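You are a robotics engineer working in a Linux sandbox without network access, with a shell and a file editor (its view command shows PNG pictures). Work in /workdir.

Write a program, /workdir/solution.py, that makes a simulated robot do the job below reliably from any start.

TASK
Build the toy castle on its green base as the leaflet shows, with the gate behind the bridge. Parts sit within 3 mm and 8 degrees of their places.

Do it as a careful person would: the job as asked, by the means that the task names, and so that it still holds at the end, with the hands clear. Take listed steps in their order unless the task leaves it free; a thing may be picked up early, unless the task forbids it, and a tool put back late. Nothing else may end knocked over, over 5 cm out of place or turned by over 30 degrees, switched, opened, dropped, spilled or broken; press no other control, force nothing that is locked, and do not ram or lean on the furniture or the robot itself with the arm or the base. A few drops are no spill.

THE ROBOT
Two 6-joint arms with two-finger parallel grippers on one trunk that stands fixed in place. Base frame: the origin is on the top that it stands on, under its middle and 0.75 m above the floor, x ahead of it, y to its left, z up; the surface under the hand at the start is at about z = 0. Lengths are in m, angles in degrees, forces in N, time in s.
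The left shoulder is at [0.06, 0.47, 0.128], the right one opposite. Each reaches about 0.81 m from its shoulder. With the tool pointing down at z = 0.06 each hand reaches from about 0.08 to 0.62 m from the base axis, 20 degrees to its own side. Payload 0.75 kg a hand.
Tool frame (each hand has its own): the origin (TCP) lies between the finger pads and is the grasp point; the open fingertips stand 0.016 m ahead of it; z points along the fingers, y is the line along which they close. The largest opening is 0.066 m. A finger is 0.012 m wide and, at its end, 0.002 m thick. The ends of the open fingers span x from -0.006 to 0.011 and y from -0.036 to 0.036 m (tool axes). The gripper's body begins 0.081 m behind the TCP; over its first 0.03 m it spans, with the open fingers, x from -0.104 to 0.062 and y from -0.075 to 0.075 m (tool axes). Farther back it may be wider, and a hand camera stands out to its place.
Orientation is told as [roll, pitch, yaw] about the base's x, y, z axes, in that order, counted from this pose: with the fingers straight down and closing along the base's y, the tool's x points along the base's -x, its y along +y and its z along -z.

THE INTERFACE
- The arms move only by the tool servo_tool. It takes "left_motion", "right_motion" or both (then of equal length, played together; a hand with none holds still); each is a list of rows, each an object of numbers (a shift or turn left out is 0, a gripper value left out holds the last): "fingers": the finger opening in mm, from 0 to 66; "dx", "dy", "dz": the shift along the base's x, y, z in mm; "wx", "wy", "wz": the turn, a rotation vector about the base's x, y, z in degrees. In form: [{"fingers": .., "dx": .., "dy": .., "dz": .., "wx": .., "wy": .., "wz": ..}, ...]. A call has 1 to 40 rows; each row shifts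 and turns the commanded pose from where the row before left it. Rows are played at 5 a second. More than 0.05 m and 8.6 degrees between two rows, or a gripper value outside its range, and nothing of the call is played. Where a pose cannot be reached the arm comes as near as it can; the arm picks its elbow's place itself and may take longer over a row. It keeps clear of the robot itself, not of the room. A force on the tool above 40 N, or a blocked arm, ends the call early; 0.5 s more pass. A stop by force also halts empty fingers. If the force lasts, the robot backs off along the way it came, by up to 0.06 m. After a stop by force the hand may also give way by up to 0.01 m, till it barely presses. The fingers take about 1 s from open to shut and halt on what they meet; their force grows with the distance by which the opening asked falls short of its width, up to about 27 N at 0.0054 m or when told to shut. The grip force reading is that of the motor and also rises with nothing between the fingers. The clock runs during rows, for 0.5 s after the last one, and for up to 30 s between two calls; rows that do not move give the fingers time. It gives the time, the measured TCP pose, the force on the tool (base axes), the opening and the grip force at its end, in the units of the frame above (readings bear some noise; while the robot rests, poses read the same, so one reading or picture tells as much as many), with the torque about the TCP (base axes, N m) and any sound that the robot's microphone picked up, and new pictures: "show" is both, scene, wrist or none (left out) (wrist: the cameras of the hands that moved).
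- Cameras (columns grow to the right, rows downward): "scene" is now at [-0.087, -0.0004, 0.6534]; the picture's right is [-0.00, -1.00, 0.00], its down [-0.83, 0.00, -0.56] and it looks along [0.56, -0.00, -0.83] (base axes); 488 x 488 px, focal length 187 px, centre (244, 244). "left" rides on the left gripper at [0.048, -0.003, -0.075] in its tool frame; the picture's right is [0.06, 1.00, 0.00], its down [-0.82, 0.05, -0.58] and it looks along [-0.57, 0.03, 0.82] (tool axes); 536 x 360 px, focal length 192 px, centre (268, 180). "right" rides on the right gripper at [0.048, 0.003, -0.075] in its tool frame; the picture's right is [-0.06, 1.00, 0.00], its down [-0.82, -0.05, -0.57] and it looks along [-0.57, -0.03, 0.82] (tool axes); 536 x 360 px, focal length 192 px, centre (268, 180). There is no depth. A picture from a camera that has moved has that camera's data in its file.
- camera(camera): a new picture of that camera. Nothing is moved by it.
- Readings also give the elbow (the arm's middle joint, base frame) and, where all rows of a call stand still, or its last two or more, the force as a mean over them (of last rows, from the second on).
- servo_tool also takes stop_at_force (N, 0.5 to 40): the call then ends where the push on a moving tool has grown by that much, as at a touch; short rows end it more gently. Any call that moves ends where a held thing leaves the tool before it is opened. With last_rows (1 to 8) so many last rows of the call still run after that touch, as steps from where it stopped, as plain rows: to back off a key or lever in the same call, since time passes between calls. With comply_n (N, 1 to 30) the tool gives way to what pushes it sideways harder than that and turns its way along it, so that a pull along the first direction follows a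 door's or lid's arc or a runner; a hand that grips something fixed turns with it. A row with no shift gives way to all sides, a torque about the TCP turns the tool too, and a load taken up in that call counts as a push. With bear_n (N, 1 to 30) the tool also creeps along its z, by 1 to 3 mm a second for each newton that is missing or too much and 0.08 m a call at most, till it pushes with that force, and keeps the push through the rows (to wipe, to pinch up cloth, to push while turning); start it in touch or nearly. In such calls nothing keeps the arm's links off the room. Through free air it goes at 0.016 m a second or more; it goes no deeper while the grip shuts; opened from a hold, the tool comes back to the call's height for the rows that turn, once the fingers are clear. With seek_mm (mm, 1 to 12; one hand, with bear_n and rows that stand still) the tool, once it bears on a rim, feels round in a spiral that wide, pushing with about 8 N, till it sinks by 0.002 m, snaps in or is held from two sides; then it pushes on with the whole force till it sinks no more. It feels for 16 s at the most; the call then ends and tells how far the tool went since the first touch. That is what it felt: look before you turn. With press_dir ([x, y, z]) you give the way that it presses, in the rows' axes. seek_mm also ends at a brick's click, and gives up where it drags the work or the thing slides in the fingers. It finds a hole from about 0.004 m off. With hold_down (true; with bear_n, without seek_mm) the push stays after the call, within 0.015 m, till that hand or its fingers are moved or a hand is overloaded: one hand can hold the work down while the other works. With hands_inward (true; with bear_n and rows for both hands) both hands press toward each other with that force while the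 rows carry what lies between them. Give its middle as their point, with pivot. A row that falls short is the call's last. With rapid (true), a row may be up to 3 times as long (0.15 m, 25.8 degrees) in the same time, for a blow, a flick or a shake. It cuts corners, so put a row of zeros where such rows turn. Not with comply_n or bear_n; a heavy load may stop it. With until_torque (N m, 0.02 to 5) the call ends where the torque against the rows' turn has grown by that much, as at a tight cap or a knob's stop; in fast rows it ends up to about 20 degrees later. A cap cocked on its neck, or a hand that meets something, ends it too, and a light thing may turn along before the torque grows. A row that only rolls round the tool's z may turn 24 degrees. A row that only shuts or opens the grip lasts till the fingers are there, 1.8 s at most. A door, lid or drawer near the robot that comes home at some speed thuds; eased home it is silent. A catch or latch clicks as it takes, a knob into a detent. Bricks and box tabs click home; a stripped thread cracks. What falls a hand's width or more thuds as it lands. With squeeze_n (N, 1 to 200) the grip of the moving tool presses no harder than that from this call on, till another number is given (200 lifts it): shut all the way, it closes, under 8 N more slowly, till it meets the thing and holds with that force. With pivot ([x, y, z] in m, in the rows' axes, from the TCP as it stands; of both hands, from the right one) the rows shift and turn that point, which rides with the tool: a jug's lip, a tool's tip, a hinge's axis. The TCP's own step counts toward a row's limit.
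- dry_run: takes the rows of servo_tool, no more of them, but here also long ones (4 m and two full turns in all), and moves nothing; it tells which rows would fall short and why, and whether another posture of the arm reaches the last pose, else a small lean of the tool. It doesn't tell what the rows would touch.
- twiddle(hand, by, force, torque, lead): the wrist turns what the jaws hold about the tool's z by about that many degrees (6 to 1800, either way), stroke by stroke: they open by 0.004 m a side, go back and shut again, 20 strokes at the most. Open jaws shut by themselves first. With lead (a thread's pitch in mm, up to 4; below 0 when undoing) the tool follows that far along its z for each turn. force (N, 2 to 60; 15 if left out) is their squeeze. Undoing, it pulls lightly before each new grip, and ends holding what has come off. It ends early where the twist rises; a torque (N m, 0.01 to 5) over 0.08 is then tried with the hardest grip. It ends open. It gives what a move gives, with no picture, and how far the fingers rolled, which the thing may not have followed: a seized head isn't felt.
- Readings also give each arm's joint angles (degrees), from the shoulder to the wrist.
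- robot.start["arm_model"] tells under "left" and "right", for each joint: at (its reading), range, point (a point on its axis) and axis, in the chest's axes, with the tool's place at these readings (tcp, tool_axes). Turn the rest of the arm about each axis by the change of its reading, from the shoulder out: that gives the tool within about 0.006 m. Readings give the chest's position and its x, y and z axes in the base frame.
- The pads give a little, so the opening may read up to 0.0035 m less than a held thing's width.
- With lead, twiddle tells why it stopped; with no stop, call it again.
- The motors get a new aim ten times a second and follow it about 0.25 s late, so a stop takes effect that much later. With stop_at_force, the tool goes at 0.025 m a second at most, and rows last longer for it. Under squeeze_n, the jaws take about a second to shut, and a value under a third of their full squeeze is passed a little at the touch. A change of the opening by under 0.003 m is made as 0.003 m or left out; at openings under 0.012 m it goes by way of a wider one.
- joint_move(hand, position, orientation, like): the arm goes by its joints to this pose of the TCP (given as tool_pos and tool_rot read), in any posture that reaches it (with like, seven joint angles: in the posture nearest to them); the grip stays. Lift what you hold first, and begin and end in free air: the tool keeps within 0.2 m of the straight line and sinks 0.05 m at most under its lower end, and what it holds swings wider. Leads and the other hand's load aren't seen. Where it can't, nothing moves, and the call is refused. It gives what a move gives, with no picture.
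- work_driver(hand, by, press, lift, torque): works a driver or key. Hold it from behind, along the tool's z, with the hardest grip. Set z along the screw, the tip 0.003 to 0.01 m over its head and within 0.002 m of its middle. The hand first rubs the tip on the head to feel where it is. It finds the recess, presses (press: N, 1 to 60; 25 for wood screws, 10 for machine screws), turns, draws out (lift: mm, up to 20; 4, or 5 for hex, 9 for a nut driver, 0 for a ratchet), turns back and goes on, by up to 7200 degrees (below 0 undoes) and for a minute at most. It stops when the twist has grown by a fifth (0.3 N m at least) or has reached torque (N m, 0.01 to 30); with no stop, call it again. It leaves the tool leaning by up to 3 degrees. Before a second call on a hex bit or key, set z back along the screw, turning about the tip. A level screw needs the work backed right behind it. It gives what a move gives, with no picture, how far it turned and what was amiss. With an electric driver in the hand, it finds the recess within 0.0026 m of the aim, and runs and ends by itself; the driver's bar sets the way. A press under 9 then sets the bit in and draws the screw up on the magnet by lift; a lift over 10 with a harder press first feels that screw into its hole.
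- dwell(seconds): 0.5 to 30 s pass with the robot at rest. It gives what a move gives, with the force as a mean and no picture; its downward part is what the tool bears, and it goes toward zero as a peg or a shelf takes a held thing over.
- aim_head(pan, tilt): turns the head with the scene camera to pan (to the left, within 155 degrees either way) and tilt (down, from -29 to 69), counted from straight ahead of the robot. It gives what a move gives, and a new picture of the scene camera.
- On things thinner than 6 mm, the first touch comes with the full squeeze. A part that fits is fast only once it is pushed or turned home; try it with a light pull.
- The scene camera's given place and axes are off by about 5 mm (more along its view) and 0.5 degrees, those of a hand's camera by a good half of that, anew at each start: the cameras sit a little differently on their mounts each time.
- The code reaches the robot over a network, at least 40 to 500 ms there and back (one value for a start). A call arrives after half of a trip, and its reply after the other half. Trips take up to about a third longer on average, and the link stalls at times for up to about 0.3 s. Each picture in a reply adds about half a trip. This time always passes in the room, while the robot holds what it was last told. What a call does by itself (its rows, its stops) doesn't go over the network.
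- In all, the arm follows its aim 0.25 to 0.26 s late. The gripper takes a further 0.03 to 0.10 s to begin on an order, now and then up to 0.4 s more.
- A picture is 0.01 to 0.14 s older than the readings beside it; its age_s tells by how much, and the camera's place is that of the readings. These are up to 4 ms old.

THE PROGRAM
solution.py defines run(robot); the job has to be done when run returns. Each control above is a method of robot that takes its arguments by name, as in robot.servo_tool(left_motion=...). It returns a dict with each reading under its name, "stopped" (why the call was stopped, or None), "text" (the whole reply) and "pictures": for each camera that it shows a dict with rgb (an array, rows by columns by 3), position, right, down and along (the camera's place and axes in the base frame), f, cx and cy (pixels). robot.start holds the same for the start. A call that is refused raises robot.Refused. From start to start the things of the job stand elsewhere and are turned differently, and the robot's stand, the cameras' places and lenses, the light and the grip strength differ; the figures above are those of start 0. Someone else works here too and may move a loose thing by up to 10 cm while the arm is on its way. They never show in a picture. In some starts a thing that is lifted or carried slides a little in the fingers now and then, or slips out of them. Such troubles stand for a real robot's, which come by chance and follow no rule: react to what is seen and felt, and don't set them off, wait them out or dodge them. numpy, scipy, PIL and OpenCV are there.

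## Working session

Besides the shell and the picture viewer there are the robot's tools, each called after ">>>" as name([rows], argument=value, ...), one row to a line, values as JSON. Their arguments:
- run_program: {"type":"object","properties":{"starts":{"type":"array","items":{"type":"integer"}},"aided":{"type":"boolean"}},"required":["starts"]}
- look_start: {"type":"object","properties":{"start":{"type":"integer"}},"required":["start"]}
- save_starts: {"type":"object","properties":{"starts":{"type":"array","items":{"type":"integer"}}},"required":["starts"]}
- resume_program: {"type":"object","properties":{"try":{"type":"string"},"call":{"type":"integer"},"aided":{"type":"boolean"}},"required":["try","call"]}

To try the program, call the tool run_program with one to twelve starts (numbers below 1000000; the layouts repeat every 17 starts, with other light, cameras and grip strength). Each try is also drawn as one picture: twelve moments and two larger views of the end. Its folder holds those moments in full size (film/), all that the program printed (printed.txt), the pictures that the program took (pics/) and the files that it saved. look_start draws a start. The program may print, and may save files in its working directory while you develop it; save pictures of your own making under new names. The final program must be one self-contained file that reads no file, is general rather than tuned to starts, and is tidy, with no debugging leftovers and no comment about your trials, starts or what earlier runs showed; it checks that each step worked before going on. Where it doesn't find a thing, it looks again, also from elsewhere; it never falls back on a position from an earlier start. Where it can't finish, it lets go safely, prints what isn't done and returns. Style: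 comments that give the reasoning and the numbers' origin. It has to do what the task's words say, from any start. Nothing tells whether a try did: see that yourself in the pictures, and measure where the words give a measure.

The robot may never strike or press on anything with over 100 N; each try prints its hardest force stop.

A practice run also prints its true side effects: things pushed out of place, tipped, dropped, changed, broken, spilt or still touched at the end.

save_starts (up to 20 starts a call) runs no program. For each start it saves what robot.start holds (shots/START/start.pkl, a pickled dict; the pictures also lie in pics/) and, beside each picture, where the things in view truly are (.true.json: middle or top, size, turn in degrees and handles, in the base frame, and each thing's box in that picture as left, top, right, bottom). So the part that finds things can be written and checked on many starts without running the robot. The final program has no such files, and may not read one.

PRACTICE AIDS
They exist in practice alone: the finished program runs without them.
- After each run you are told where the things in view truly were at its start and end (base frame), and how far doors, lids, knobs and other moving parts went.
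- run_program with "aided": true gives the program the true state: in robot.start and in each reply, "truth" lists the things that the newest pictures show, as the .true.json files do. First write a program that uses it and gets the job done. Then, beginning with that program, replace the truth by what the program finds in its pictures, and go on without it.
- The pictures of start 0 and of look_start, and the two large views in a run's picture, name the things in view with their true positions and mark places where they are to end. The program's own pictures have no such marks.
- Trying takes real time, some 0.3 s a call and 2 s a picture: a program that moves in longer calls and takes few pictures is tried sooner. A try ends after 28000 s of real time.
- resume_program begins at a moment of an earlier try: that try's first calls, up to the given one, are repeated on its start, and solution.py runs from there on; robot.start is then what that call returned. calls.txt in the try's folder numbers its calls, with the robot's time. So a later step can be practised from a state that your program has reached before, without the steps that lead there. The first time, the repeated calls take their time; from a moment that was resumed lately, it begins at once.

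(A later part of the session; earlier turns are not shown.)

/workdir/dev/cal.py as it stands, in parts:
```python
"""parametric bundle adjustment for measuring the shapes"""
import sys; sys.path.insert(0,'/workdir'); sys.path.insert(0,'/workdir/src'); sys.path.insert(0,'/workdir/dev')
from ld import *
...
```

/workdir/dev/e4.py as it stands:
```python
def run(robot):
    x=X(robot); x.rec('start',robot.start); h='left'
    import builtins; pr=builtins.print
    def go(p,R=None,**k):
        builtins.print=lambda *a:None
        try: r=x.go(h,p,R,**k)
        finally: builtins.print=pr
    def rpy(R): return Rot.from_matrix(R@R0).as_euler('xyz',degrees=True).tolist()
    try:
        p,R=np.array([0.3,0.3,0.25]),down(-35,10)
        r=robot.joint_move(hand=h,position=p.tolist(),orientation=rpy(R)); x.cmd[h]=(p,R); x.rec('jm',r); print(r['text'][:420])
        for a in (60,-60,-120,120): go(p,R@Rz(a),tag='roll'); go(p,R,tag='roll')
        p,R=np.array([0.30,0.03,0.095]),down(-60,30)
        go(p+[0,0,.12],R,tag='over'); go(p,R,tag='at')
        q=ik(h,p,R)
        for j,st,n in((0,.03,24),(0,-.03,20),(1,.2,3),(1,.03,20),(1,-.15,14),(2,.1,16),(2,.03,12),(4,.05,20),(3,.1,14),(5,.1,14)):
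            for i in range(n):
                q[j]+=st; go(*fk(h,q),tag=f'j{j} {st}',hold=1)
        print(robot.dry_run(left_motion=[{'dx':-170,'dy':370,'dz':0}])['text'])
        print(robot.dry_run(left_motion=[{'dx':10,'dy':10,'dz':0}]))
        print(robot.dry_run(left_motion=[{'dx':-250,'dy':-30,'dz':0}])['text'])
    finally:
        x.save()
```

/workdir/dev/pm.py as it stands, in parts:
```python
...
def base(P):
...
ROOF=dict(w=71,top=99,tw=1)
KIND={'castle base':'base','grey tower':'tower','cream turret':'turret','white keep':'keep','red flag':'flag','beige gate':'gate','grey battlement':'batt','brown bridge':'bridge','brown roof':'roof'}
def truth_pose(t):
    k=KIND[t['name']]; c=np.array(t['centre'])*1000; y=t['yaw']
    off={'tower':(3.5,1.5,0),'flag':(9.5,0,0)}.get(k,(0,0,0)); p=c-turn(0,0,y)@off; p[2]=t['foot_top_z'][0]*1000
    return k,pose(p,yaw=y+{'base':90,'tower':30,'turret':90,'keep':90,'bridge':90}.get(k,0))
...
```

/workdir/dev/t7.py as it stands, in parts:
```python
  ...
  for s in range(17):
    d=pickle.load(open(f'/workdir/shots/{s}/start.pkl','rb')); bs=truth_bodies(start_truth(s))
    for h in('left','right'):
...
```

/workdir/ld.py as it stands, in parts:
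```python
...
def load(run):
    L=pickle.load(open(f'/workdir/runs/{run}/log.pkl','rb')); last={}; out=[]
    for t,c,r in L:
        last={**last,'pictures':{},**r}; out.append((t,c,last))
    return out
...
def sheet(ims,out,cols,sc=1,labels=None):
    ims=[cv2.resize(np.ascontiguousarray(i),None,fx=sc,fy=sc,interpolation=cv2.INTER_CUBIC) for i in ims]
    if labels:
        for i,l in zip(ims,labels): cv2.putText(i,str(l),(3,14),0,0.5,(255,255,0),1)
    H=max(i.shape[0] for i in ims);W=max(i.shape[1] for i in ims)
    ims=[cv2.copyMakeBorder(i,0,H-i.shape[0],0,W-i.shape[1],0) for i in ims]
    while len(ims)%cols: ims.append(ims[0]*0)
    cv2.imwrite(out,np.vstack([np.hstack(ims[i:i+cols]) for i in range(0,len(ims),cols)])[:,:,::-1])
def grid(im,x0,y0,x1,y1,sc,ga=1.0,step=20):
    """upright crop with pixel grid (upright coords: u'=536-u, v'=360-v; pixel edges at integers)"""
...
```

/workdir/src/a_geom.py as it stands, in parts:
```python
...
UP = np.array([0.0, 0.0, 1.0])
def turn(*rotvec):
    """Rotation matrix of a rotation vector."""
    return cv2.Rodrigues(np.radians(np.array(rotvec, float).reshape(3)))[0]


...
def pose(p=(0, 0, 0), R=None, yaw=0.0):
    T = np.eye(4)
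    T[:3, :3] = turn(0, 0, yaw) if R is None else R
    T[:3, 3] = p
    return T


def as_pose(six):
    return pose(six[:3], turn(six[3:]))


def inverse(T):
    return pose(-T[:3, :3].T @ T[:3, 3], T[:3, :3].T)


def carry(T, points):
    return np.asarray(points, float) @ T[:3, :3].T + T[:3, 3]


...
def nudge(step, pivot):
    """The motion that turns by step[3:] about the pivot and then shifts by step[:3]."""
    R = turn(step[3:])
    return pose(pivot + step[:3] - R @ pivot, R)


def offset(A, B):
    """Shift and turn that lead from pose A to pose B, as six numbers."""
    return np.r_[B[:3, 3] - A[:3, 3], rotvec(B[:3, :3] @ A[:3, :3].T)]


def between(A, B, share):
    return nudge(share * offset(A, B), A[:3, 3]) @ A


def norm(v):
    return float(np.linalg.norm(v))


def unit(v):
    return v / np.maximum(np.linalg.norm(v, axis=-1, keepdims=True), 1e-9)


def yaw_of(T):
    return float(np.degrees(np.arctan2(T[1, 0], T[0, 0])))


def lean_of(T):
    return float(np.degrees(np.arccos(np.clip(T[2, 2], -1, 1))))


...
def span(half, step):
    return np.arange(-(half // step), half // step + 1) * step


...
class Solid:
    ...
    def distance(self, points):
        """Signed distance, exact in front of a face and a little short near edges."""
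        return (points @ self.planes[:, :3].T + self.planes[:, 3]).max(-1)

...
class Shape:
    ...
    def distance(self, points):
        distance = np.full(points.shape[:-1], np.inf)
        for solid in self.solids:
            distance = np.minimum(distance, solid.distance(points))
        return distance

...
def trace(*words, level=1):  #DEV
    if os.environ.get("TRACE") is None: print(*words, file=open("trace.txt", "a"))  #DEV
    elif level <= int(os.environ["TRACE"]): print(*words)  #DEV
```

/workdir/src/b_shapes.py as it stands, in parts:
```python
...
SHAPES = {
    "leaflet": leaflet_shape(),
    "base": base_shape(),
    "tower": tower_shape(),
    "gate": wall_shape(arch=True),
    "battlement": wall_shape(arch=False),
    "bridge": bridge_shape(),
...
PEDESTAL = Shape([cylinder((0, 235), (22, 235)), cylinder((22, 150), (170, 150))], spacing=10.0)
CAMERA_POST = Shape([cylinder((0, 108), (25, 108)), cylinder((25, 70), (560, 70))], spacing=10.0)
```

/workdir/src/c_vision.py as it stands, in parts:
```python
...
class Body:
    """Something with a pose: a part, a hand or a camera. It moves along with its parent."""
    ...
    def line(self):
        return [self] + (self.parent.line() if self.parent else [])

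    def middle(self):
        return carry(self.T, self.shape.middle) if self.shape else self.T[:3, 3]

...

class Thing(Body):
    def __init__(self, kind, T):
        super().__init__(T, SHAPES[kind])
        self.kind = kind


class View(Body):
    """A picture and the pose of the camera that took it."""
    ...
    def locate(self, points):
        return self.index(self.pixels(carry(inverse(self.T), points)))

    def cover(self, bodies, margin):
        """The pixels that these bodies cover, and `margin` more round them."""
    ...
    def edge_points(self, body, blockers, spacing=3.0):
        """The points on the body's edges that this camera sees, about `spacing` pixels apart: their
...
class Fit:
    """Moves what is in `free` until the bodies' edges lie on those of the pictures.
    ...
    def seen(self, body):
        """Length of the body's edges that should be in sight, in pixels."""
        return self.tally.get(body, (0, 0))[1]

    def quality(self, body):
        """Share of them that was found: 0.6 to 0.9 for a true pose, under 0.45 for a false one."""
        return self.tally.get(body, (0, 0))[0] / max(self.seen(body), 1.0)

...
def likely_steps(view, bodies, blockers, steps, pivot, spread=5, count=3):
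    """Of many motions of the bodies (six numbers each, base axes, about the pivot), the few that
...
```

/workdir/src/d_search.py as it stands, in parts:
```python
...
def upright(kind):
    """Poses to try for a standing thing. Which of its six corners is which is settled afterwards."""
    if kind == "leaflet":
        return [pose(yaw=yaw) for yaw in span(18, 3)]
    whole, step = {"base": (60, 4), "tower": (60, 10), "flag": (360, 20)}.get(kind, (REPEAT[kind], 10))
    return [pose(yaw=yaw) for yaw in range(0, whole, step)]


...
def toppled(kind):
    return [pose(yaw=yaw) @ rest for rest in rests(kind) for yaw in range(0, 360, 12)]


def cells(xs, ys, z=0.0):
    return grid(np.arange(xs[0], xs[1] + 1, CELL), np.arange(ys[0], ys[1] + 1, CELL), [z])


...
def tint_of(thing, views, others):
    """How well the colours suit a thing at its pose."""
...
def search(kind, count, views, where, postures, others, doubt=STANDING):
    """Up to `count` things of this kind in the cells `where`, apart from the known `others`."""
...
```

```bash
cd /workdir; cat > src/e_arm.py <<'E'
from d_search import *  #DEV


# ---------------------------------------------------------------------------------------------
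# An arm: its kinematics, what its readings get wrong, and how it trails its command.
# ---------------------------------------------------------------------------------------------

class Trouble(Exception):
    """A step has not worked. The job goes on from what is then seen."""


# The links are those of robot.start["arm_model"]: waist, shoulder, elbow and a three-axis wrist.
# The ranges stop short of the joints' own, of the straight elbow and of the straight wrist.
AXES = np.eye(3)[[2, 1, 1, 2, 1, 2]]
LENGTHS = (0.0, 305.94, 300.0, 0.0, 0.0, 200.0)
RANGES = np.array([(-135, 135), (-88, 79), (14, 161), (-170, 170), (12, 123), (-171, 171)])
DOWN = np.diag([-1.0, 1.0, -1.0])
WIDEST = 66.0

# The true hand differs from the read one by four sets of six numbers, which are learnt from the
# pictures: the arm's mounting, its joints' zeros, the tool's seat, and a rest that changes from
# posture to posture. These are their sizes, as found by fitting them to many views of the base.
FLAWS = np.array([8, 8, 3, 0.5, 0.5, 1, 0.1, 0.5, 0.5, 3, 2, 3,
                  0.6, 0.6, 0.8, 0.3, 0.3, 0.1, 0.6, 0.6, 0.6, 0.1, 0.1, 0.1])

# A joint only follows once its command leads by about this many degrees (stepped to and fro).
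PLAY = np.array([0.1, 0.45, 0.35, 0.15, 0.18, 0.12])


def camera_pose(picture):
    axes = Rotation.from_matrix(np.c_[picture["right"], picture["down"], picture["along"]])
    return pose(1000 * np.array(picture["position"]), axes.as_matrix())


def fingers_at(T, opening, shapes=FINGERS, parent=None):
    return [Body(T @ pose((0, side * opening / 2, 0)), shape, parent) for side, shape in shapes.items()]


class Arm(Body):
    """T is where the hand is believed to be truly; q are the joint angles as they are read."""

    def __init__(self, robot, side):
        super().__init__(np.eye(4), GRIPPER)
        self.robot, self.side, self.sign = robot, side, 1 if side == "left" else -1
        self.shoulder = np.array([60.0, 470.0 * self.sign, 128.0])
        self.flaws, self.doubt = np.zeros(24), np.diag(FLAWS ** 2)
        self.held = None
        self.command = self.reading(robot.start)
        self.q, self.sag = self.solve(self.command), np.zeros(6)
        self.note(robot.start)
        self.told_mount = inverse(self.command) @ camera_pose(robot.start["pictures"][side])
        self.mount = self.find_mount(robot.start["pictures"][side])

    def links(self, q):
        """Poses at the ends of the six links; the last is the tool's."""
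        T, ends = pose(self.shoulder), []
        for angle, axis, length in zip(q, AXES, LENGTHS):
            R = turn(angle * axis)
            T = T @ pose(length * R[:, 2], R)
            ends.append(T)
        return ends

    def solve(self, T):
        """Joint angles for a read pose, elbow up. Beyond the reach the elbow comes out straight."""
        x, y, z = T[:3, 3] - LENGTHS[5] * T[:3, 2] - self.shoulder
        upper, lower = LENGTHS[1:3]
        waist = np.arctan2(y, x)
        elbow = np.arccos(min((x * x + y * y + z * z - upper ** 2 - lower ** 2) / (2 * upper * lower), 1))
        shoulder = np.arctan2(np.hypot(x, y), z) - np.arctan2(lower * np.sin(elbow), upper + lower * np.cos(elbow))
        M = (turn(0, 0, np.degrees(waist)) @ turn(0, np.degrees(shoulder + elbow), 0)).T @ T[:3, :3]
        return np.degrees([waist, shoulder, elbow, np.arctan2(M[1, 2], M[0, 2]),
                           np.arccos(np.clip(M[2, 2], -1, 1)), np.arctan2(M[2, 1], -M[2, 0])])

    def truly(self, q):
        mount, zeros, tool, rest = self.flaws.reshape(4, 6)
        T = nudge(mount, self.shoulder) @ self.links(q + zeros)[-1] @ as_pose(tool)
        return nudge(rest, T[:3, 3]) @ T

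    def joints_for(self, T):
        mount, zeros, tool, rest = self.flaws.reshape(4, 6)
        T = nudge(-rest, T[:3, 3]) @ T
        return self.solve(inverse(nudge(mount, self.shoulder)) @ T @ inverse(as_pose(tool))) - zeros

    @staticmethod
    def spare(q):
        """Degrees by which the joints are within their ranges."""
        return min((q - RANGES[:, 0]).min(), (RANGES[:, 1] - q).min())

    def leverage(self):
        """How the hand's pose changes with each of the flaws."""
        def turns(axes, points):
            return np.vstack([np.radians(np.cross(axes, self.T[:3, 3] - points)).T, axes.T])

        starts = [pose(self.shoulder), *self.links(self.q + self.flaws[6:12])[:-1]]
        axes = np.array([T[:3, :3] @ axis for T, axis in zip(starts, AXES)])
        return np.hstack([np.eye(6, 3), turns(np.eye(3), self.shoulder), turns(axes, np.array(starts)[:, :3, 3]),
                          block_diag(self.T[:3, :3], self.T[:3, :3]), np.eye(6)])

    def pose_doubt(self):
        J = self.leverage()
        return J @ self.doubt @ J.T

    def learn(self, doubt):
        """A picture has moved T, and leaves this doubt in it: a Kalman step for the flaws."""
        before = self.pose_doubt()
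        gain = self.doubt @ self.leverage().T @ np.linalg.inv(before)
        self.flaws = self.flaws + gain @ offset(self.truly(self.q), self.T)
        self.flaws[18:] += offset(self.truly(self.q), self.T)
        self.doubt = self.doubt - gain @ (before - doubt) @ gain.T + np.diag((0.03 * FLAWS) ** 2)

    def reading(self, reply):
        turned = Rotation.from_euler("xyz", reply[f"{self.side}_tool_rot"], degrees=True)
        return pose(1000 * np.array(reply[f"{self.side}_tool_pos"]), turned.as_matrix() @ DOWN)

    def note(self, reply):
        self.opening = 1000 * reply[f"{self.side}_grip_width"]
        self.squeeze = reply[f"{self.side}_gripper_force"]
        self.told_joints = reply[f"{self.side}_joint angles"]
        self.arrive(self.reading(reply))

    def arrive(self, read):
        """Take a new reading. The rest of the error is forgotten over some 40 degrees of travel."""
        q = self.solve(read)
        kept = np.r_[np.ones(18), np.full(6, np.exp(-norm(q - self.q) / 40))]
        self.flaws = self.flaws * kept
        self.doubt = self.doubt * np.outer(kept, kept) + np.diag((1 - kept ** 2) * FLAWS ** 2)
        T = self.truly(q)
        if self.held:
            self.held.T = T @ inverse(self.T) @ self.held.T
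        self.q, self.T = q, T

    def find_mount(self, picture):
        """The camera's true place on the hand, from where it sees the fingers. It starts from the
        drawing's place (the mean of the told ones), which is off by 2 to 3 mm along each axis."""
        along = unit(np.array([-0.5735, 0.0343 * self.sign, 0.8184]))
        down = unit(np.cross(along, [0.0597 * self.sign, 0.9982, 0]))
        view = View(picture, pose((47.5, -3 * self.sign, -75.6), np.c_[np.cross(down, along), down, along]))
        fingers = fingers_at(np.eye(4), self.opening, FINGER_EDGES)
        steps = grid(span(8, 1), span(8, 1), span(9, 1.5), [0], [0], [0])
        view.T = inverse(likely_steps(view, fingers, (), steps, np.zeros(3))[0]) @ view.T
        fit = Fit([view], fingers, {view: (3, 3, 3, 0.25, 0.25, 0.25)})
        trace("mount", self.side, view.T[:3, 3], [round(fit.quality(f), 2) for f in fingers])  #DEV
        return view.T

    def view(self):
        """A picture from the hand's camera. Its told place is a fresh reading of the tool's, too."""
        picture = self.robot.camera(camera=self.side)["pictures"][self.side]
        self.arrive(camera_pose(picture) @ inverse(self.told_mount))
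        view = View(picture, self.T @ self.mount, self)
        view.hidden |= view.cover(fingers_at(self.T, self.opening), 3)
        view.hidden[-8:] = True  # the gripper's body may show there
        return view

    def parts(self, T, opening):
        """Gripper, fingers and forearm, with the tool at this pose."""
        forearm = self.links(self.joints_for(T) + self.flaws[6:12])[2]
        return [Body(T, GRIPPER), *fingers_at(T, opening), Body(forearm, FOREARM)]

    def play(self, rows, **options):
        """Play rows, and return why they were stopped, if they were."""
        for first in range(0, len(rows), 40):
            reply = self.robot.servo_tool(**{f"{self.side}_motion": rows[first:first + 40]}, **options)
            self.note(reply)
            if reply["stopped"]:
                self.command, self.sag = self.reading(reply), np.zeros(6)
                return reply["stopped"]
        return None

    def rows_to(self, aims):
        """Rows that lead the command through these joint angles, each within a row's limits."""
        rows, command = [], self.command
        for aim in aims:
            step = offset(command, self.links(aim)[-1])
            count = int(max(norm(step[:3]) / 45, norm(step[3:]) / 8)) + 1
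            rows += [dict(zip(("dx", "dy", "dz", "wx", "wy", "wz"), (step / count).tolist()))] * count
            command = self.links(aim)[-1]
        return rows, command

    def follow(self, path, learn_sag=True):
        """Move through these true poses, one to a row. Each joint's command leads by its play in
        the way it moves and is centred again at the end, so that the arm does not creep on."""
        aims, q, lead = [], self.q, np.zeros(6)
        for T in path:
            before, q = q, self.joints_for(T)
            if self.spare(q) < -1.5:
                raise Trouble(f"the {self.side} arm cannot reach that far")
            lead = np.where(np.abs(q - before) > 0.025, PLAY * np.sign(q - before), lead)
            aims.append(q + self.sag + lead)
        rows, command = self.rows_to([*aims, aims[-1], aims[-1], q + self.sag])
        if len(path) > 2 and "short" in self.robot.dry_run(**{f"{self.side}_motion": rows[:40]})["text"]:
            raise Trouble(f"the {self.side} arm would meet the robot")
        self.command = command
        if stopped := self.play(rows):
            raise Trouble(stopped)
        if np.abs(q - self.q).max() > 8:
            raise Trouble(f"the {self.side} arm is not where it was sent")
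        if learn_sag:
            self.sag = np.clip(self.sag + q - self.q, -3, 3)

    def glide(self, goal, step=20.0, learn_sag=True):
        """Straight to the goal, at `step` mm a row."""
        way = offset(self.T, goal)
        count = int(max(norm(way[:3]), 4 * norm(way[3:])) / step) + 1
        self.follow([between(self.T, goal, (k + 1) / count) for k in range(count)], learn_sag)

    def miss(self, goal, point=TIP):
        """How far a point that rides on the tool is from where it should be; 1 degree counts 0.7 mm."""
        return np.hypot(norm(carry(goal, point) - carry(self.T, point)), 0.7 * norm(offset(self.T, goal)[3:]))

    def settle(self, goal, tolerance, point=TIP):
        for _ in range(8):
            if self.miss(goal, point) < tolerance:
                break
            self.glide(goal, 10)
            trace("   settle", offset(self.T, goal), "sag", self.sag, level=2)  #DEV

    def anchor(self):
        """Rows are steps from a command that is not told. A move by joints sets it outright."""
        self.command = self.links(self.q + self.sag)[-1]
        angles = Rotation.from_matrix(self.command[:3, :3] @ DOWN).as_euler("xyz", degrees=True)
        self.note(self.robot.joint_move(hand=self.side, position=(self.command[:3, 3] / 1000).tolist(),
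                                        orientation=angles.tolist(), like=list(self.told_joints)))

    def set_fingers(self, opening, **options):
        if stopped := self.play([{"fingers": float(min(opening, WIDEST))}, {"dx": 0.0}, {"dx": 0.0}], **options):
            raise Trouble(stopped)
E
cat > dev/off.py <<'E'
"""offline helpers"""
import sys,os,glob,json,pickle,time
sys.path[:0]=['/workdir/src','/workdir']
os.environ.setdefault('TRACE','1')
import importlib
for m in sorted(glob.glob('/workdir/src/*.py')): last=importlib.import_module(os.path.basename(m)[:-3])
globals().update({k:v for k,v in vars(last).items() if not k.startswith('__')})
import ld
KIND={'castle base':'base','grey tower':'tower','cream turret':'turret','white keep':'keep','red flag':'flag','beige gate':'gate','grey battlement':'battlement','brown bridge':'bridge','brown roof':'roof'}
def truth_pose(t):
    k=KIND[t['name']]; c=np.array(t['centre'])*1000; y=t['yaw']
    off={'tower':(3.5,1.5,0),'flag':(9.5,0,0)}.get(k,(0,0,0)); p=c-turn(0,0,y)@off; p[2]=t['foot_top_z'][0]*1000
    return k,pose(p,yaw=y+{'base':90,'tower':30,'turret':90,'keep':90,'bridge':90}.get(k,0))
def start_truth(s):
    tr={}
    for f in glob.glob(f'/workdir/shots/{s%17}/pics/*.true.json'):
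        t=json.load(open(f)); t=t if isinstance(t,list) else t['things']
        for x in t: tr[(x['name'],tuple(x['centre'][:2]))]=x
    return list(tr.values())
def truth_things(tr): return [Thing(*truth_pose(t)) for t in tr if t['name'] in KIND]
def start_of(s): return pickle.load(open(f'/workdir/shots/{s}/start.pkl','rb'))
def overlay(view,bodies,sc=2,flip=True,blockers=None):
    im=view.rgb.copy(); im[view.hidden]=im[view.hidden]*0.7+[0,0,50]
    im=cv2.resize((255*(im.clip(0,255)/255)**0.7).astype('u1'),None,fx=sc,fy=sc,interpolation=cv2.INTER_CUBIC)
    for b in bodies:
        for p in view.edge_points(b,blockers or bodies,3.0)[1]:
            x,y=((p+0.5)*sc-0.5).round().astype(int); im[y:y+1+(sc>2),x:x+1+(sc>2)]=(0,255,255) if b.parent is None or not isinstance(b.parent,Arm) else (255,255,0)
    return im[::-1,::-1] if flip else im
def wrapd(a,m): return (a+m/2)%m-m/2
E
cat > tmp/v.py <<'E'
import sys; sys.path.insert(0,'/workdir/dev')
from off import *
class R: pass
for s in range(17):
    r=R(); r.start=start_of(s); t=time.time()
    for h in('left','right'):
        a=Arm(r,h); assert abs(offset(a.truly(a.q),a.reading(r.start))).max()<1e-6
    a.flaws=np.random.randn(24)*FLAWS; a.T=a.truly(a.q); assert abs(a.joints_for(a.T)-a.q).max()<1e-6
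    d=np.random.randn(24)*FLAWS*0.01; J=a.leverage(); a.flaws+=d; e=offset(a.T,a.truly(a.q))-J@d; assert abs(e).max()<0.02,e
print(time.time()-t)
E
python tmp/v.py
```

```text
mount left [ 45.31  -4.82 -73.93] [np.float64(0.95), np.float64(0.94)]
mount right [ 42.94  -0.36 -70.86] [np.float64(0.92), np.float64(0.92)]
mount left [ 46.95  -2.   -80.78] [np.float64(0.94), np.float64(0.93)]
mount right [ 49.39   5.29 -75.68] [np.float64(0.91), np.float64(0.89)]
mount left [ 46.4   -2.19 -72.54] [np.float64(0.95), np.float64(0.91)]
mount right [ 46.51   0.42 -74.41] [np.float64(0.92), np.float64(0.87)]
mount left [ 49.64  -3.43 -79.94] [np.float64(0.95), np.float64(0.92)]
mount right [ 45.17   1.32 -73.84] [np.float64(0.96), np.float64(0.92)]
mount left [ 46.82   1.16 -75.58] [np.float64(0.93), np.float64(0.91)]
mount right [ 47.73   0.11 -75.82] [np.float64(0.86), np.float64(0.91)]
mount left [ 52.98  -3.47 -79.14] [np.float64(0.95), np.float64(0.9)]
mount right [ 49.29   4.74 -80.47] [np.float64(0.9), np.float64(0.91)]
mount left [ 45.39  -2.62 -73.17] [np.float64(0.97), np.float64(0.97)]
mount right [ 50.06   1.9  -72.34] [np.float64(0.92), np.float64(0.92)]
mount left [ 50.06  -1.55 -77.81] [np.float64(0.95), np.float64(0.95)]
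mount right [ 47.92   0.04 -74.13] [np.float64(0.9), np.float64(0.85)]
mount left [ 51.45  -0.47 -76.77] [np.float64(0.95), np.float64(0.89)]
mount right [ 48.16   1.92 -80.02] [np.float64(0.93), np.float64(0.91)]
mount left [ 49.49   0.26 -76.16] [np.float64(0.95), np.float64(0.93)]Traceback (most recent call last):
  File "/workdir/tmp/v.py", line 7, in <module>
    a=Arm(r,h); assert abs(offset(a.truly(a.q),a.reading(r.start))).max()<1e-6
                       ^^^^^^^^^^^^^^^^^^^^^^^^^^^^^^^^^^^^^^^^^^^^^^^^^^^^^^^
AssertionError
```

```bash
cd /workdir; cat > tmp/v.py <<'E'
import sys; sys.path.insert(0,'/workdir/dev')
import os; os.environ['TRACE']='0'
from off import *
class R: pass
for s in range(17):
    r=R(); r.start=start_of(s); t=time.time()
    for h in('left','right'):
        a=Arm(r,h); print(s,h,a.T[:3,3].round(),a.q.round(1),r.start[h+'_joint angles'],abs(offset(a.truly(a.q),a.reading(r.start))).max().round(6))
print(time.time()-t)
E
python tmp/v.py
```

```text
0 left [396. 470. 246.] [-0.1  7.4 79.8  0.1 93.6 -0.2] [0.1, -3.8, 0.0, 91.1, -0.1, 93.6, 0.1] 0.0
0 right [ 314. -390.  251.] [17.6 -5.7 92.1 -0.2 94.3 17.7] [17.5, -16.9, 0.0, 103.3, -0.1, 94.3, 17.7] 0.0
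1 left [396. 470. 272.] [-0.2  7.9 74.2  0.2 98.8 -0.1] [0.2, -3.3, 0.0, 85.4, -0.2, 98.8, 0.0] 0.0
1 right [ 326. -489.  278.] [-3.9 -5.  86.3 -0.1 99.5 -3.9] [-3.9, -16.3, 0.0, 97.6, -0.2, 99.5, -3.9] 0.0
2 left [289.  -7. 211.] [-64.4  56.4  11.4   0.  113.2 -64.1] [64.4, 45.0, 0.0, 23.0, 0.0, 113.0, 64.1] 0.0
2 right [ 299. -408.  271.] [14.7 -9.  91.2 -0.1 98.6 14.7] [14.7, -20.3, 0.0, 102.5, -0.1, 98.5, 14.6] 0.0
3 left [395. 470. 203.] [-0.1  7.4 88.   0.1 85.4 -0.2] [0.2, -3.8, 0.0, 99.2, -0.1, 85.4, 0.1] 0.0
3 right [ 348. -446.  316.] [  4.9   0.5  73.6  -0.1 106.6   4.8] [4.9, -10.7, 0.0, 84.9, -0.1, 106.6, 4.7] 0.0
4 left [396. 470. 241.] [-0.1  7.3 80.9  0.1 92.6 -0.1] [0.1, -3.9, 0.0, 92.2, -0.1, 92.5, 0.1] 0.0
4 right [ 374. -456.  247.] [ 2.6  3.1 84.4 -0.1 93.2  2.6] [2.7, -8.1, 0.0, 95.6, -0.1, 93.2, 2.6] 0.0
5 left [288.  -7. 210.] [-64.4  56.4  11.5   0.  113.1 -64.2] [64.4, 45.2, 0.0, 22.8, 0.0, 113.1, 64.2] 0.0
5 right [ 314. -326.  283.] [ 29.5  -0.2  80.8  -0.1 100.2  29.3] [29.5, -11.5, 0.0, 92.2, -0.1, 100.1, 29.3] 0.0
6 left [288. -11. 211.] [-64.7  62.1   0.2   0.  118.7 -64.5] [64.7, 49.8, 0.0, 13.6, 0.0, 117.6, 64.4] 0.0
6 right [ 316. -416.  301.] [ 12.1  -5.3  82.1  -0.1 103.6  12. ] [12.1, -16.6, 0.0, 93.4, -0.1, 103.6, 11.9] 0.0
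7 left [396. 471. 268.] [ 0.2  7.7 75.2  0.  97.8  0.1] [-0.2, -3.4, 0.0, 86.4, 0.0, 97.9, -0.1] 0.0
7 right [ 308. -472.  273.] [-0.7 -8.7 90.5  0.1 98.9 -0.6] [-0.7, -19.9, 0.0, 101.7, 0.1, 99.0, -0.7] 0.0
8 left [395. 471. 203.] [-0.   7.5 88.   0.2 85.5  0.1] [0.0, -3.8, 0.0, 99.3, -0.2, 85.4, -0.1] 0.0
8 right [ 326. -412.  336.] [ 12.3  -1.4  71.3  -0.  110.7  12.3] [12.4, -12.6, 0.0, 82.6, -0.1, 110.8, 12.3] 0.0
9 left [288. -11. 211.] [-64.6  62.2   0.    0.  118.8 -64.4] [64.6, 49.7, 0.0, 13.8, 0.0, 117.5, 64.3] 0.049677
9 right [ 344. -464.  336.] [  1.4   0.8  69.4  -0.2 110.6   1.4] [1.4, -10.5, 0.0, 80.7, -0.2, 110.6, 1.3] 0.0
10 left [395. 470. 203.] [ 0.   7.4 88.   0.1 85.4  0.2] [0.1, -3.8, 0.0, 99.2, -0.1, 85.4, -0.2] 0.0
10 right [ 296. -372.  317.] [ 22.6  -5.5  79.1  -0.1 107.2  22.6] [22.5, -16.8, 0.0, 90.5, -0.1, 107.1, 22.5] 0.0
11 left [395. 470. 203.] [-0.   7.4 88.   0.1 85.4  0.3] [0.1, -3.8, 0.0, 99.2, -0.2, 85.5, -0.2] 0.0
11 right [ 298. -333.  322.] [ 29.9  -1.8  74.8  -0.1 107.8  29.8] [29.9, -13.0, 0.0, 86.0, 0.0, 107.8, 29.8] 0.0
12 left [289. -11. 211.] [-64.6  60.2   4.   -0.  116.7 -64.4] [64.6, 48.9, 0.0, 15.5, 0.1, 116.5, 64.3] 0.0
12 right [ 312. -340.  249.] [27.3 -2.6 89.7  0.  93.5 27.2] [27.3, -13.8, 0.0, 101.0, 0.0, 93.6, 27.2] 0.0
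13 left [288.  -0. 211.] [-64.1  52.1  19.5  -0.  109.3 -63.8] [64.1, 40.8, 0.0, 30.8, 0.0, 109.3, 63.8] 0.0
13 right [ 362. -426.  278.] [ 8.3  2.  79.6 -0.1 99.1  8.3] [8.3, -9.3, 0.0, 90.9, -0.1, 99.1, 8.2] 0.0
14 left [288.  -6. 210.] [-64.4  55.6  13.1  -0.  112.5 -64.1] [64.4, 44.2, 0.0, 24.6, 0.0, 112.3, 64.0] 0.0
14 right [ 300. -458.  338.] [  2.9  -7.1  76.3  -0.1 111.5   2.8] [2.9, -18.4, 0.0, 87.6, -0.1, 111.6, 2.8] 0.0
15 left [395. 469. 203.] [-0.2  7.4 88.   0.1 85.5  0.1] [0.2, -3.8, 0.0, 99.3, -0.1, 85.5, -0.2] 0.0
15 right [ 289. -303.  334.] [ 36.2   0.6  70.   -0.1 110.1  36.1] [36.2, -10.7, 0.0, 81.3, 0.0, 110.1, 36.0] 0.0
16 left [396. 471. 267.] [ 0.2  7.8 75.3 -0.1 97.8  0.1] [-0.2, -3.4, 0.0, 86.5, 0.1, 97.8, -0.2] 0.0
16 right [ 411. -427.  273.] [ 7.  11.2 70.2 -0.2 99.4  7. ] [7.0, 0.0, 0.0, 81.5, -0.2, 99.4, 7.0] 0.0
0.16329216957092285
```

```bash
cd /workdir; python - <<'E'
import re
s=open('src/e_arm.py').read()
s=s.replace("if self.spare(q) < -1.5:","if self.spare(q) < min(0, self.spare(self.q)) - 1.5:")
open('src/e_arm.py','w').write(s)
s=open('src/c_vision.py').read()
s=s.replace('''class Thing(Body):
    def __init__(self, kind, T):
        super().__init__(T, SHAPES[kind])
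        self.kind = kind
''','''class Thing(Body):
    """Its parent is the base once it is built in, and the arm while it is held."""

    def __init__(self, kind, T):
        super().__init__(T, SHAPES[kind])
        self.kind, self.sightings = kind, 0
''')
open('src/c_vision.py','w').write(s)
E
cat > src/f_scene.py <<'E'
from e_arm import *  #DEV


# ---------------------------------------------------------------------------------------------
# The scene: what stands where. Every picture corrects it, and the arm that took it.
# ---------------------------------------------------------------------------------------------

# Large and plainly coloured kinds come first, so that the others are not looked for in them.
KIT = {"roof": 3, "tower": 3, "turret": 3, "gate": 1, "battlement": 2, "keep": 1, "bridge": 1, "flag": 1}
TABLE = cells((30, 580), (-522.5, 523))


def spread(doubt, T=np.eye(4)):
    """Covariance in base axes of six deviations along the axes of T."""
    R = block_diag(T[:3, :3], T[:3, :3])
    return R @ np.diag(np.square(doubt)) @ R.T


def is_standing(thing):
    return lean_of(thing.T) < 1 and abs(thing.T[2, 3]) < 1


def pin_down(view, mover, bodies, others, doubt, enough=0.6):
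    """Fit one pose that may be far off. Unless the present one leads to a good fit, start again from
    the likeliest of many others within its doubt. Returns the quality of the best."""
    start = {body: body.T for body in {mover, view, *bodies, *others} if mover in body.line()}

    def attempt(motion):
        for body, T in start.items():
            body.T = motion @ T
        fit = Fit([view], bodies, {mover: doubt}, others)
        seen, evidence = sum(map(fit.seen, bodies)), sum(map(fit.evidence, bodies))
        return evidence, 0.45 + evidence / max(seen, 1), {body: body.T for body in start}

    tries = [attempt(np.eye(4))]
    if tries[0][1] < enough:
        for body, T in start.items():
            body.T = T
        steps = np.random.default_rng(0).multivariate_normal(np.zeros(6), 2 * doubt, 4000)
        motions = likely_steps(view, bodies, [*bodies, *others], steps, mover.middle())
        tries += [attempt(inverse(motion) if view in start else motion) for motion in motions]
    _, quality, poses = max(tries, key=lambda t: t[0])
    for body, T in poses.items():
        body.T = T
    return quality


class Scene:
    def __init__(self, robot):
        self.robot = robot
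        self.arms = [Arm(robot, side) for side in ("left", "right")]
        self.fixtures = [Body(pose(), CAMERA_POST), *(Body(pose(a.shoulder * [1, 1, 0]), PEDESTAL) for a in self.arms)]
        self.base = None
        self.parts = []

    def missing(self):
        counts = {kind: count - sum(part.kind == kind for part in self.parts) for kind, count in KIT.items()}
        return {kind: count for kind, count in counts.items() if count}

    def obstacles(self, arm=None, but=None):
        """All that this arm must keep clear of."""
        bodies = [*self.fixtures, self.base, *self.parts]
        for other in self.arms:
            bodies += other.parts(other.T, other.opening) if other is not arm else []
        return [body for body in bodies if body and body is not but and not (arm and body is arm.held)]

    def head_view(self):
        picture = self.robot.camera(camera="scene")["pictures"]["scene"]
        view = View(picture, camera_pose(picture))
        view.hidden |= view.cover([body for arm in self.arms for body in arm.parts(arm.T, arm.opening)], 0)
        return view

    def doubt(self, thing):
        """How far a thing may be from where it was last seen, when nothing has touched it."""
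        if thing is self.base:
            return spread((1, 1, 0.02, 0.02, 0.02, 0.4))
        if thing.parent is self.base:
            return spread((0.4, 0.4, 0.15, 0.15, 0.15, 1))
        if thing.parent:  # flat pads leave it free to slide along them and to turn between them
            return spread((1, 0.4, 1, 0.5, 1.5, 3 if thing.kind == "flag" else 0.6), thing.parent.T)
        return spread((1.5, 1.5, 0.02, 0.02, 0.02, 2) if is_standing(thing) else (1.5, 1.5, 1, 2, 2, 2))

    def look(self, arm, touched=None):
        """Take a picture with this hand and correct all that it shows. `touched` gives wider doubts
        for things that may have moved. Parts that are plainly not there any more are forgotten."""
        view, touched = arm.view(), touched or {}
        others = self.obstacles(arm)
        near = [thing for thing in [self.base, *self.parts] if thing is not arm.held
                and norm(thing.middle() - view.T[:3, 3]) < 480 and view.locate(carry(thing.T, thing.shape.skin))[2].any()]
        if arm.held:
            loose = touched.get(arm.held, 9 * self.doubt(arm.held))
            pin_down(view, arm.held, [arm.held], (), loose)
            others.append(arm.held)
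        steady = [thing for thing in near if thing not in touched] or near
        if steady:
            shaky = 1e-6 * np.eye(6) + arm.pose_doubt() + spread((1.5, 1.5, 0.5, 0.1, 0.1, 0.3))
            start = {body: body.T for body in (arm, view, arm.held) if body}
            if pin_down(view, arm, steady, others, shaky) < 0.47:
                for body, T in start.items():
                    body.T = T
        for thing in near:
            if thing in touched:
                pin_down(view, thing, [thing], others, touched[thing])
        things = near + [arm.held] * bool(arm.held)
        if not things:
            return view, None
        fit = Fit([view], things, {arm: arm.pose_doubt(), **{t: self.doubt(t) for t in things}}, others, (4, 2.5, 2))
        trace(" look", arm.side, "moved", offset(arm.truly(arm.q), arm.T), " ".join(f"{t.kind[:4]}{'*' * (t is arm.held)}:{fit.quality(t):.2f}/{fit.seen(t):.0f}" for t in things))  #DEV
        arm.learn(fit.doubt(arm))
        for thing in near:
            if fit.seen(thing) > 70 and fit.quality(thing) > 0.5:
                thing.sightings += 1
            elif fit.seen(thing) > 70:
                self.recheck(thing, view, others)
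        return view, fit

    def recheck(self, thing, view, others):
        """A thing is not seen well at its pose: look round that, and forget it if it is gone."""
        start = {body: body.T for body in [self.base, *self.parts] if thing in body.line()}
        wide = (5, 5, 0.02, 0.02, 0.02, 3 if thing is self.base else 8) if is_standing(thing) else (3, 3, 3, 5, 5, 5)
        before = Fit([view], [thing], {thing: self.doubt(thing)}, others, (2,)).quality(thing)
        quality = pin_down(view, thing, [thing], others, spread(wide))
        trace("  recheck", thing.kind, start[thing][:3, 3], f"{before:.2f} -> {quality:.2f} tint {tint_of(thing, [view], [b for b in others if b is not thing]):.2f}", offset(start[thing], thing.T))  #DEV
        if quality < max(0.55, before + 0.15):
            for body, T in start.items():
                body.T = T
            if before < 0.33 and thing in self.parts:
                self.parts.remove(thing)

    def find(self, arm, view, lying=False):
        """Look through a picture for the parts that are missing."""
        where = [cell for cell in TABLE if norm(cell - view.T[:3, 3]) < 450 and self.base.shape.distance(
            carry(inverse(self.base.T), cell + 5 * UP)) > -CELL]
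        for kind, count in self.missing().items():
            others = self.obstacles(arm)
            found = search(kind, count, [view], where, upright(kind), others)
            if lying and len(found) < count:
                found += search(kind, count - len(found), [view], where, toppled(kind), others + found, LYING)
            for thing in found:  #DEV
                trace("  found", kind, thing.T[:3, 3], round(yaw_of(thing.T)), "lean", round(lean_of(thing.T)))  #DEV
            self.parts += found
E
cat > tmp/v.py <<'E'
import sys; sys.path.insert(0,'/workdir/dev')
import os; os.environ['TRACE']='1'
from off import *
ims=[]
for s in range(17):
    st=start_of(s); tr=start_truth(s); TT=truth_things(tr)
    p=st['pictures']['scene']; v=View(p,camera_pose(p)); t=time.time()
    b=search('base',1,[v],cells((195,470),(-137.5,138)),upright('base'),[])
    t1=time.time()
    l=search('leaflet',1,[v],cells((415,640),(-165,220)),upright('leaflet'),b)
    tb=[x for x in TT if x.kind=='base'][0]; tl=[x for x in tr if 'leaf' in x['name'] or 'instr' in x['name']]
    print(s,[offset(tb.T,x.T)[[0,1,5]] for x in b],[(x.middle(),round(yaw_of(x.T),1)) for x in l],[(x['centre'],x['yaw']) for x in tl],round(t1-t,1),round(time.time()-t1,1))
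    ims.append(overlay(v,b+l,3,False)[350:1000,450:1050])
ld.sheet(ims[:12],'/workdir/tmp/a.png',4,0.8)
E
python tmp/v.py
```

```text
0 [array([0.55, 1.5 , 0.51])] [(array([586.4 , -35.5 , 130.53]), -1.3)] [] 1.0 1.3
1 [array([7.63, 0.77, 0.07])] [(array([603.21,  88.55, 130.52]), 4.6)] [] 0.9 1.5
2 [array([9.71, 5.3 , 2.05])] [] [([0.621, 0.011, 0.133], -90.0)] 0.8 1.4
3 [array([ 8.2 , -2.94, -0.25])] [(array([586.96, -83.59, 130.53]), -2.3)] [] 0.9 1.5
4 [array([-3.79,  5.6 , -0.33])] [(array([594.57, -17.92, 130.51]), -1.0)] [] 1.0 1.4
5 [array([ 4.19,  0.96, -0.66])] [(array([615.95, -46.76, 130.52]), -0.7)] [] 0.8 1.0
6 [array([14.01, -0.2 ,  0.47])] [] [([0.605, 0.081, 0.133], -90.0)] 1.0 1.5
7 [array([-4.9 , -0.89,  0.32])] [(array([586.25, -76.41, 130.52]), 1.9)] [] 0.9 1.4
8 [array([ 1.02, -6.04, -0.47])] [(array([592.2 ,  -2.22, 130.53]), -3.5)] [] 1.0 1.5
9 [array([ 0.68,  2.26, -0.75])] [(array([577.65, -85.17, 130.52]), 2.9)] [] 1.0 1.4
10 [array([-2.31, -3.94,  0.47])] [(array([597.75,  31.16, 130.53]), -1.6)] [] 1.0 1.4
11 [array([-4.36,  0.62, -0.28])] [(array([613.36, -25.49, 130.51]), -1.5)] [] 0.9 1.3
12 [array([7.05, 1.31, 0.26])] [(array([617.99, -28.19, 130.51]), -4.4)] [([0.615, -0.028, 0.133], -95.0)] 0.9 1.3
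13 [array([12.4 , -5.34,  1.11])] [] [] 0.8 1.4
14 [array([4.68, 0.15, 0.02])] [] [([0.622, 0.029, 0.133], -87.0)] 1.0 1.6
15 [array([ 9.29,  0.32, -0.2 ])] [(array([609.71,  36.48, 130.53]), 4.0)] [] 0.9 1.5
16 [array([5.65, 9.9 , 0.42])] [(array([ 615.09, -104.05,  130.53]), -1.6)] [] 1.0 1.6
```

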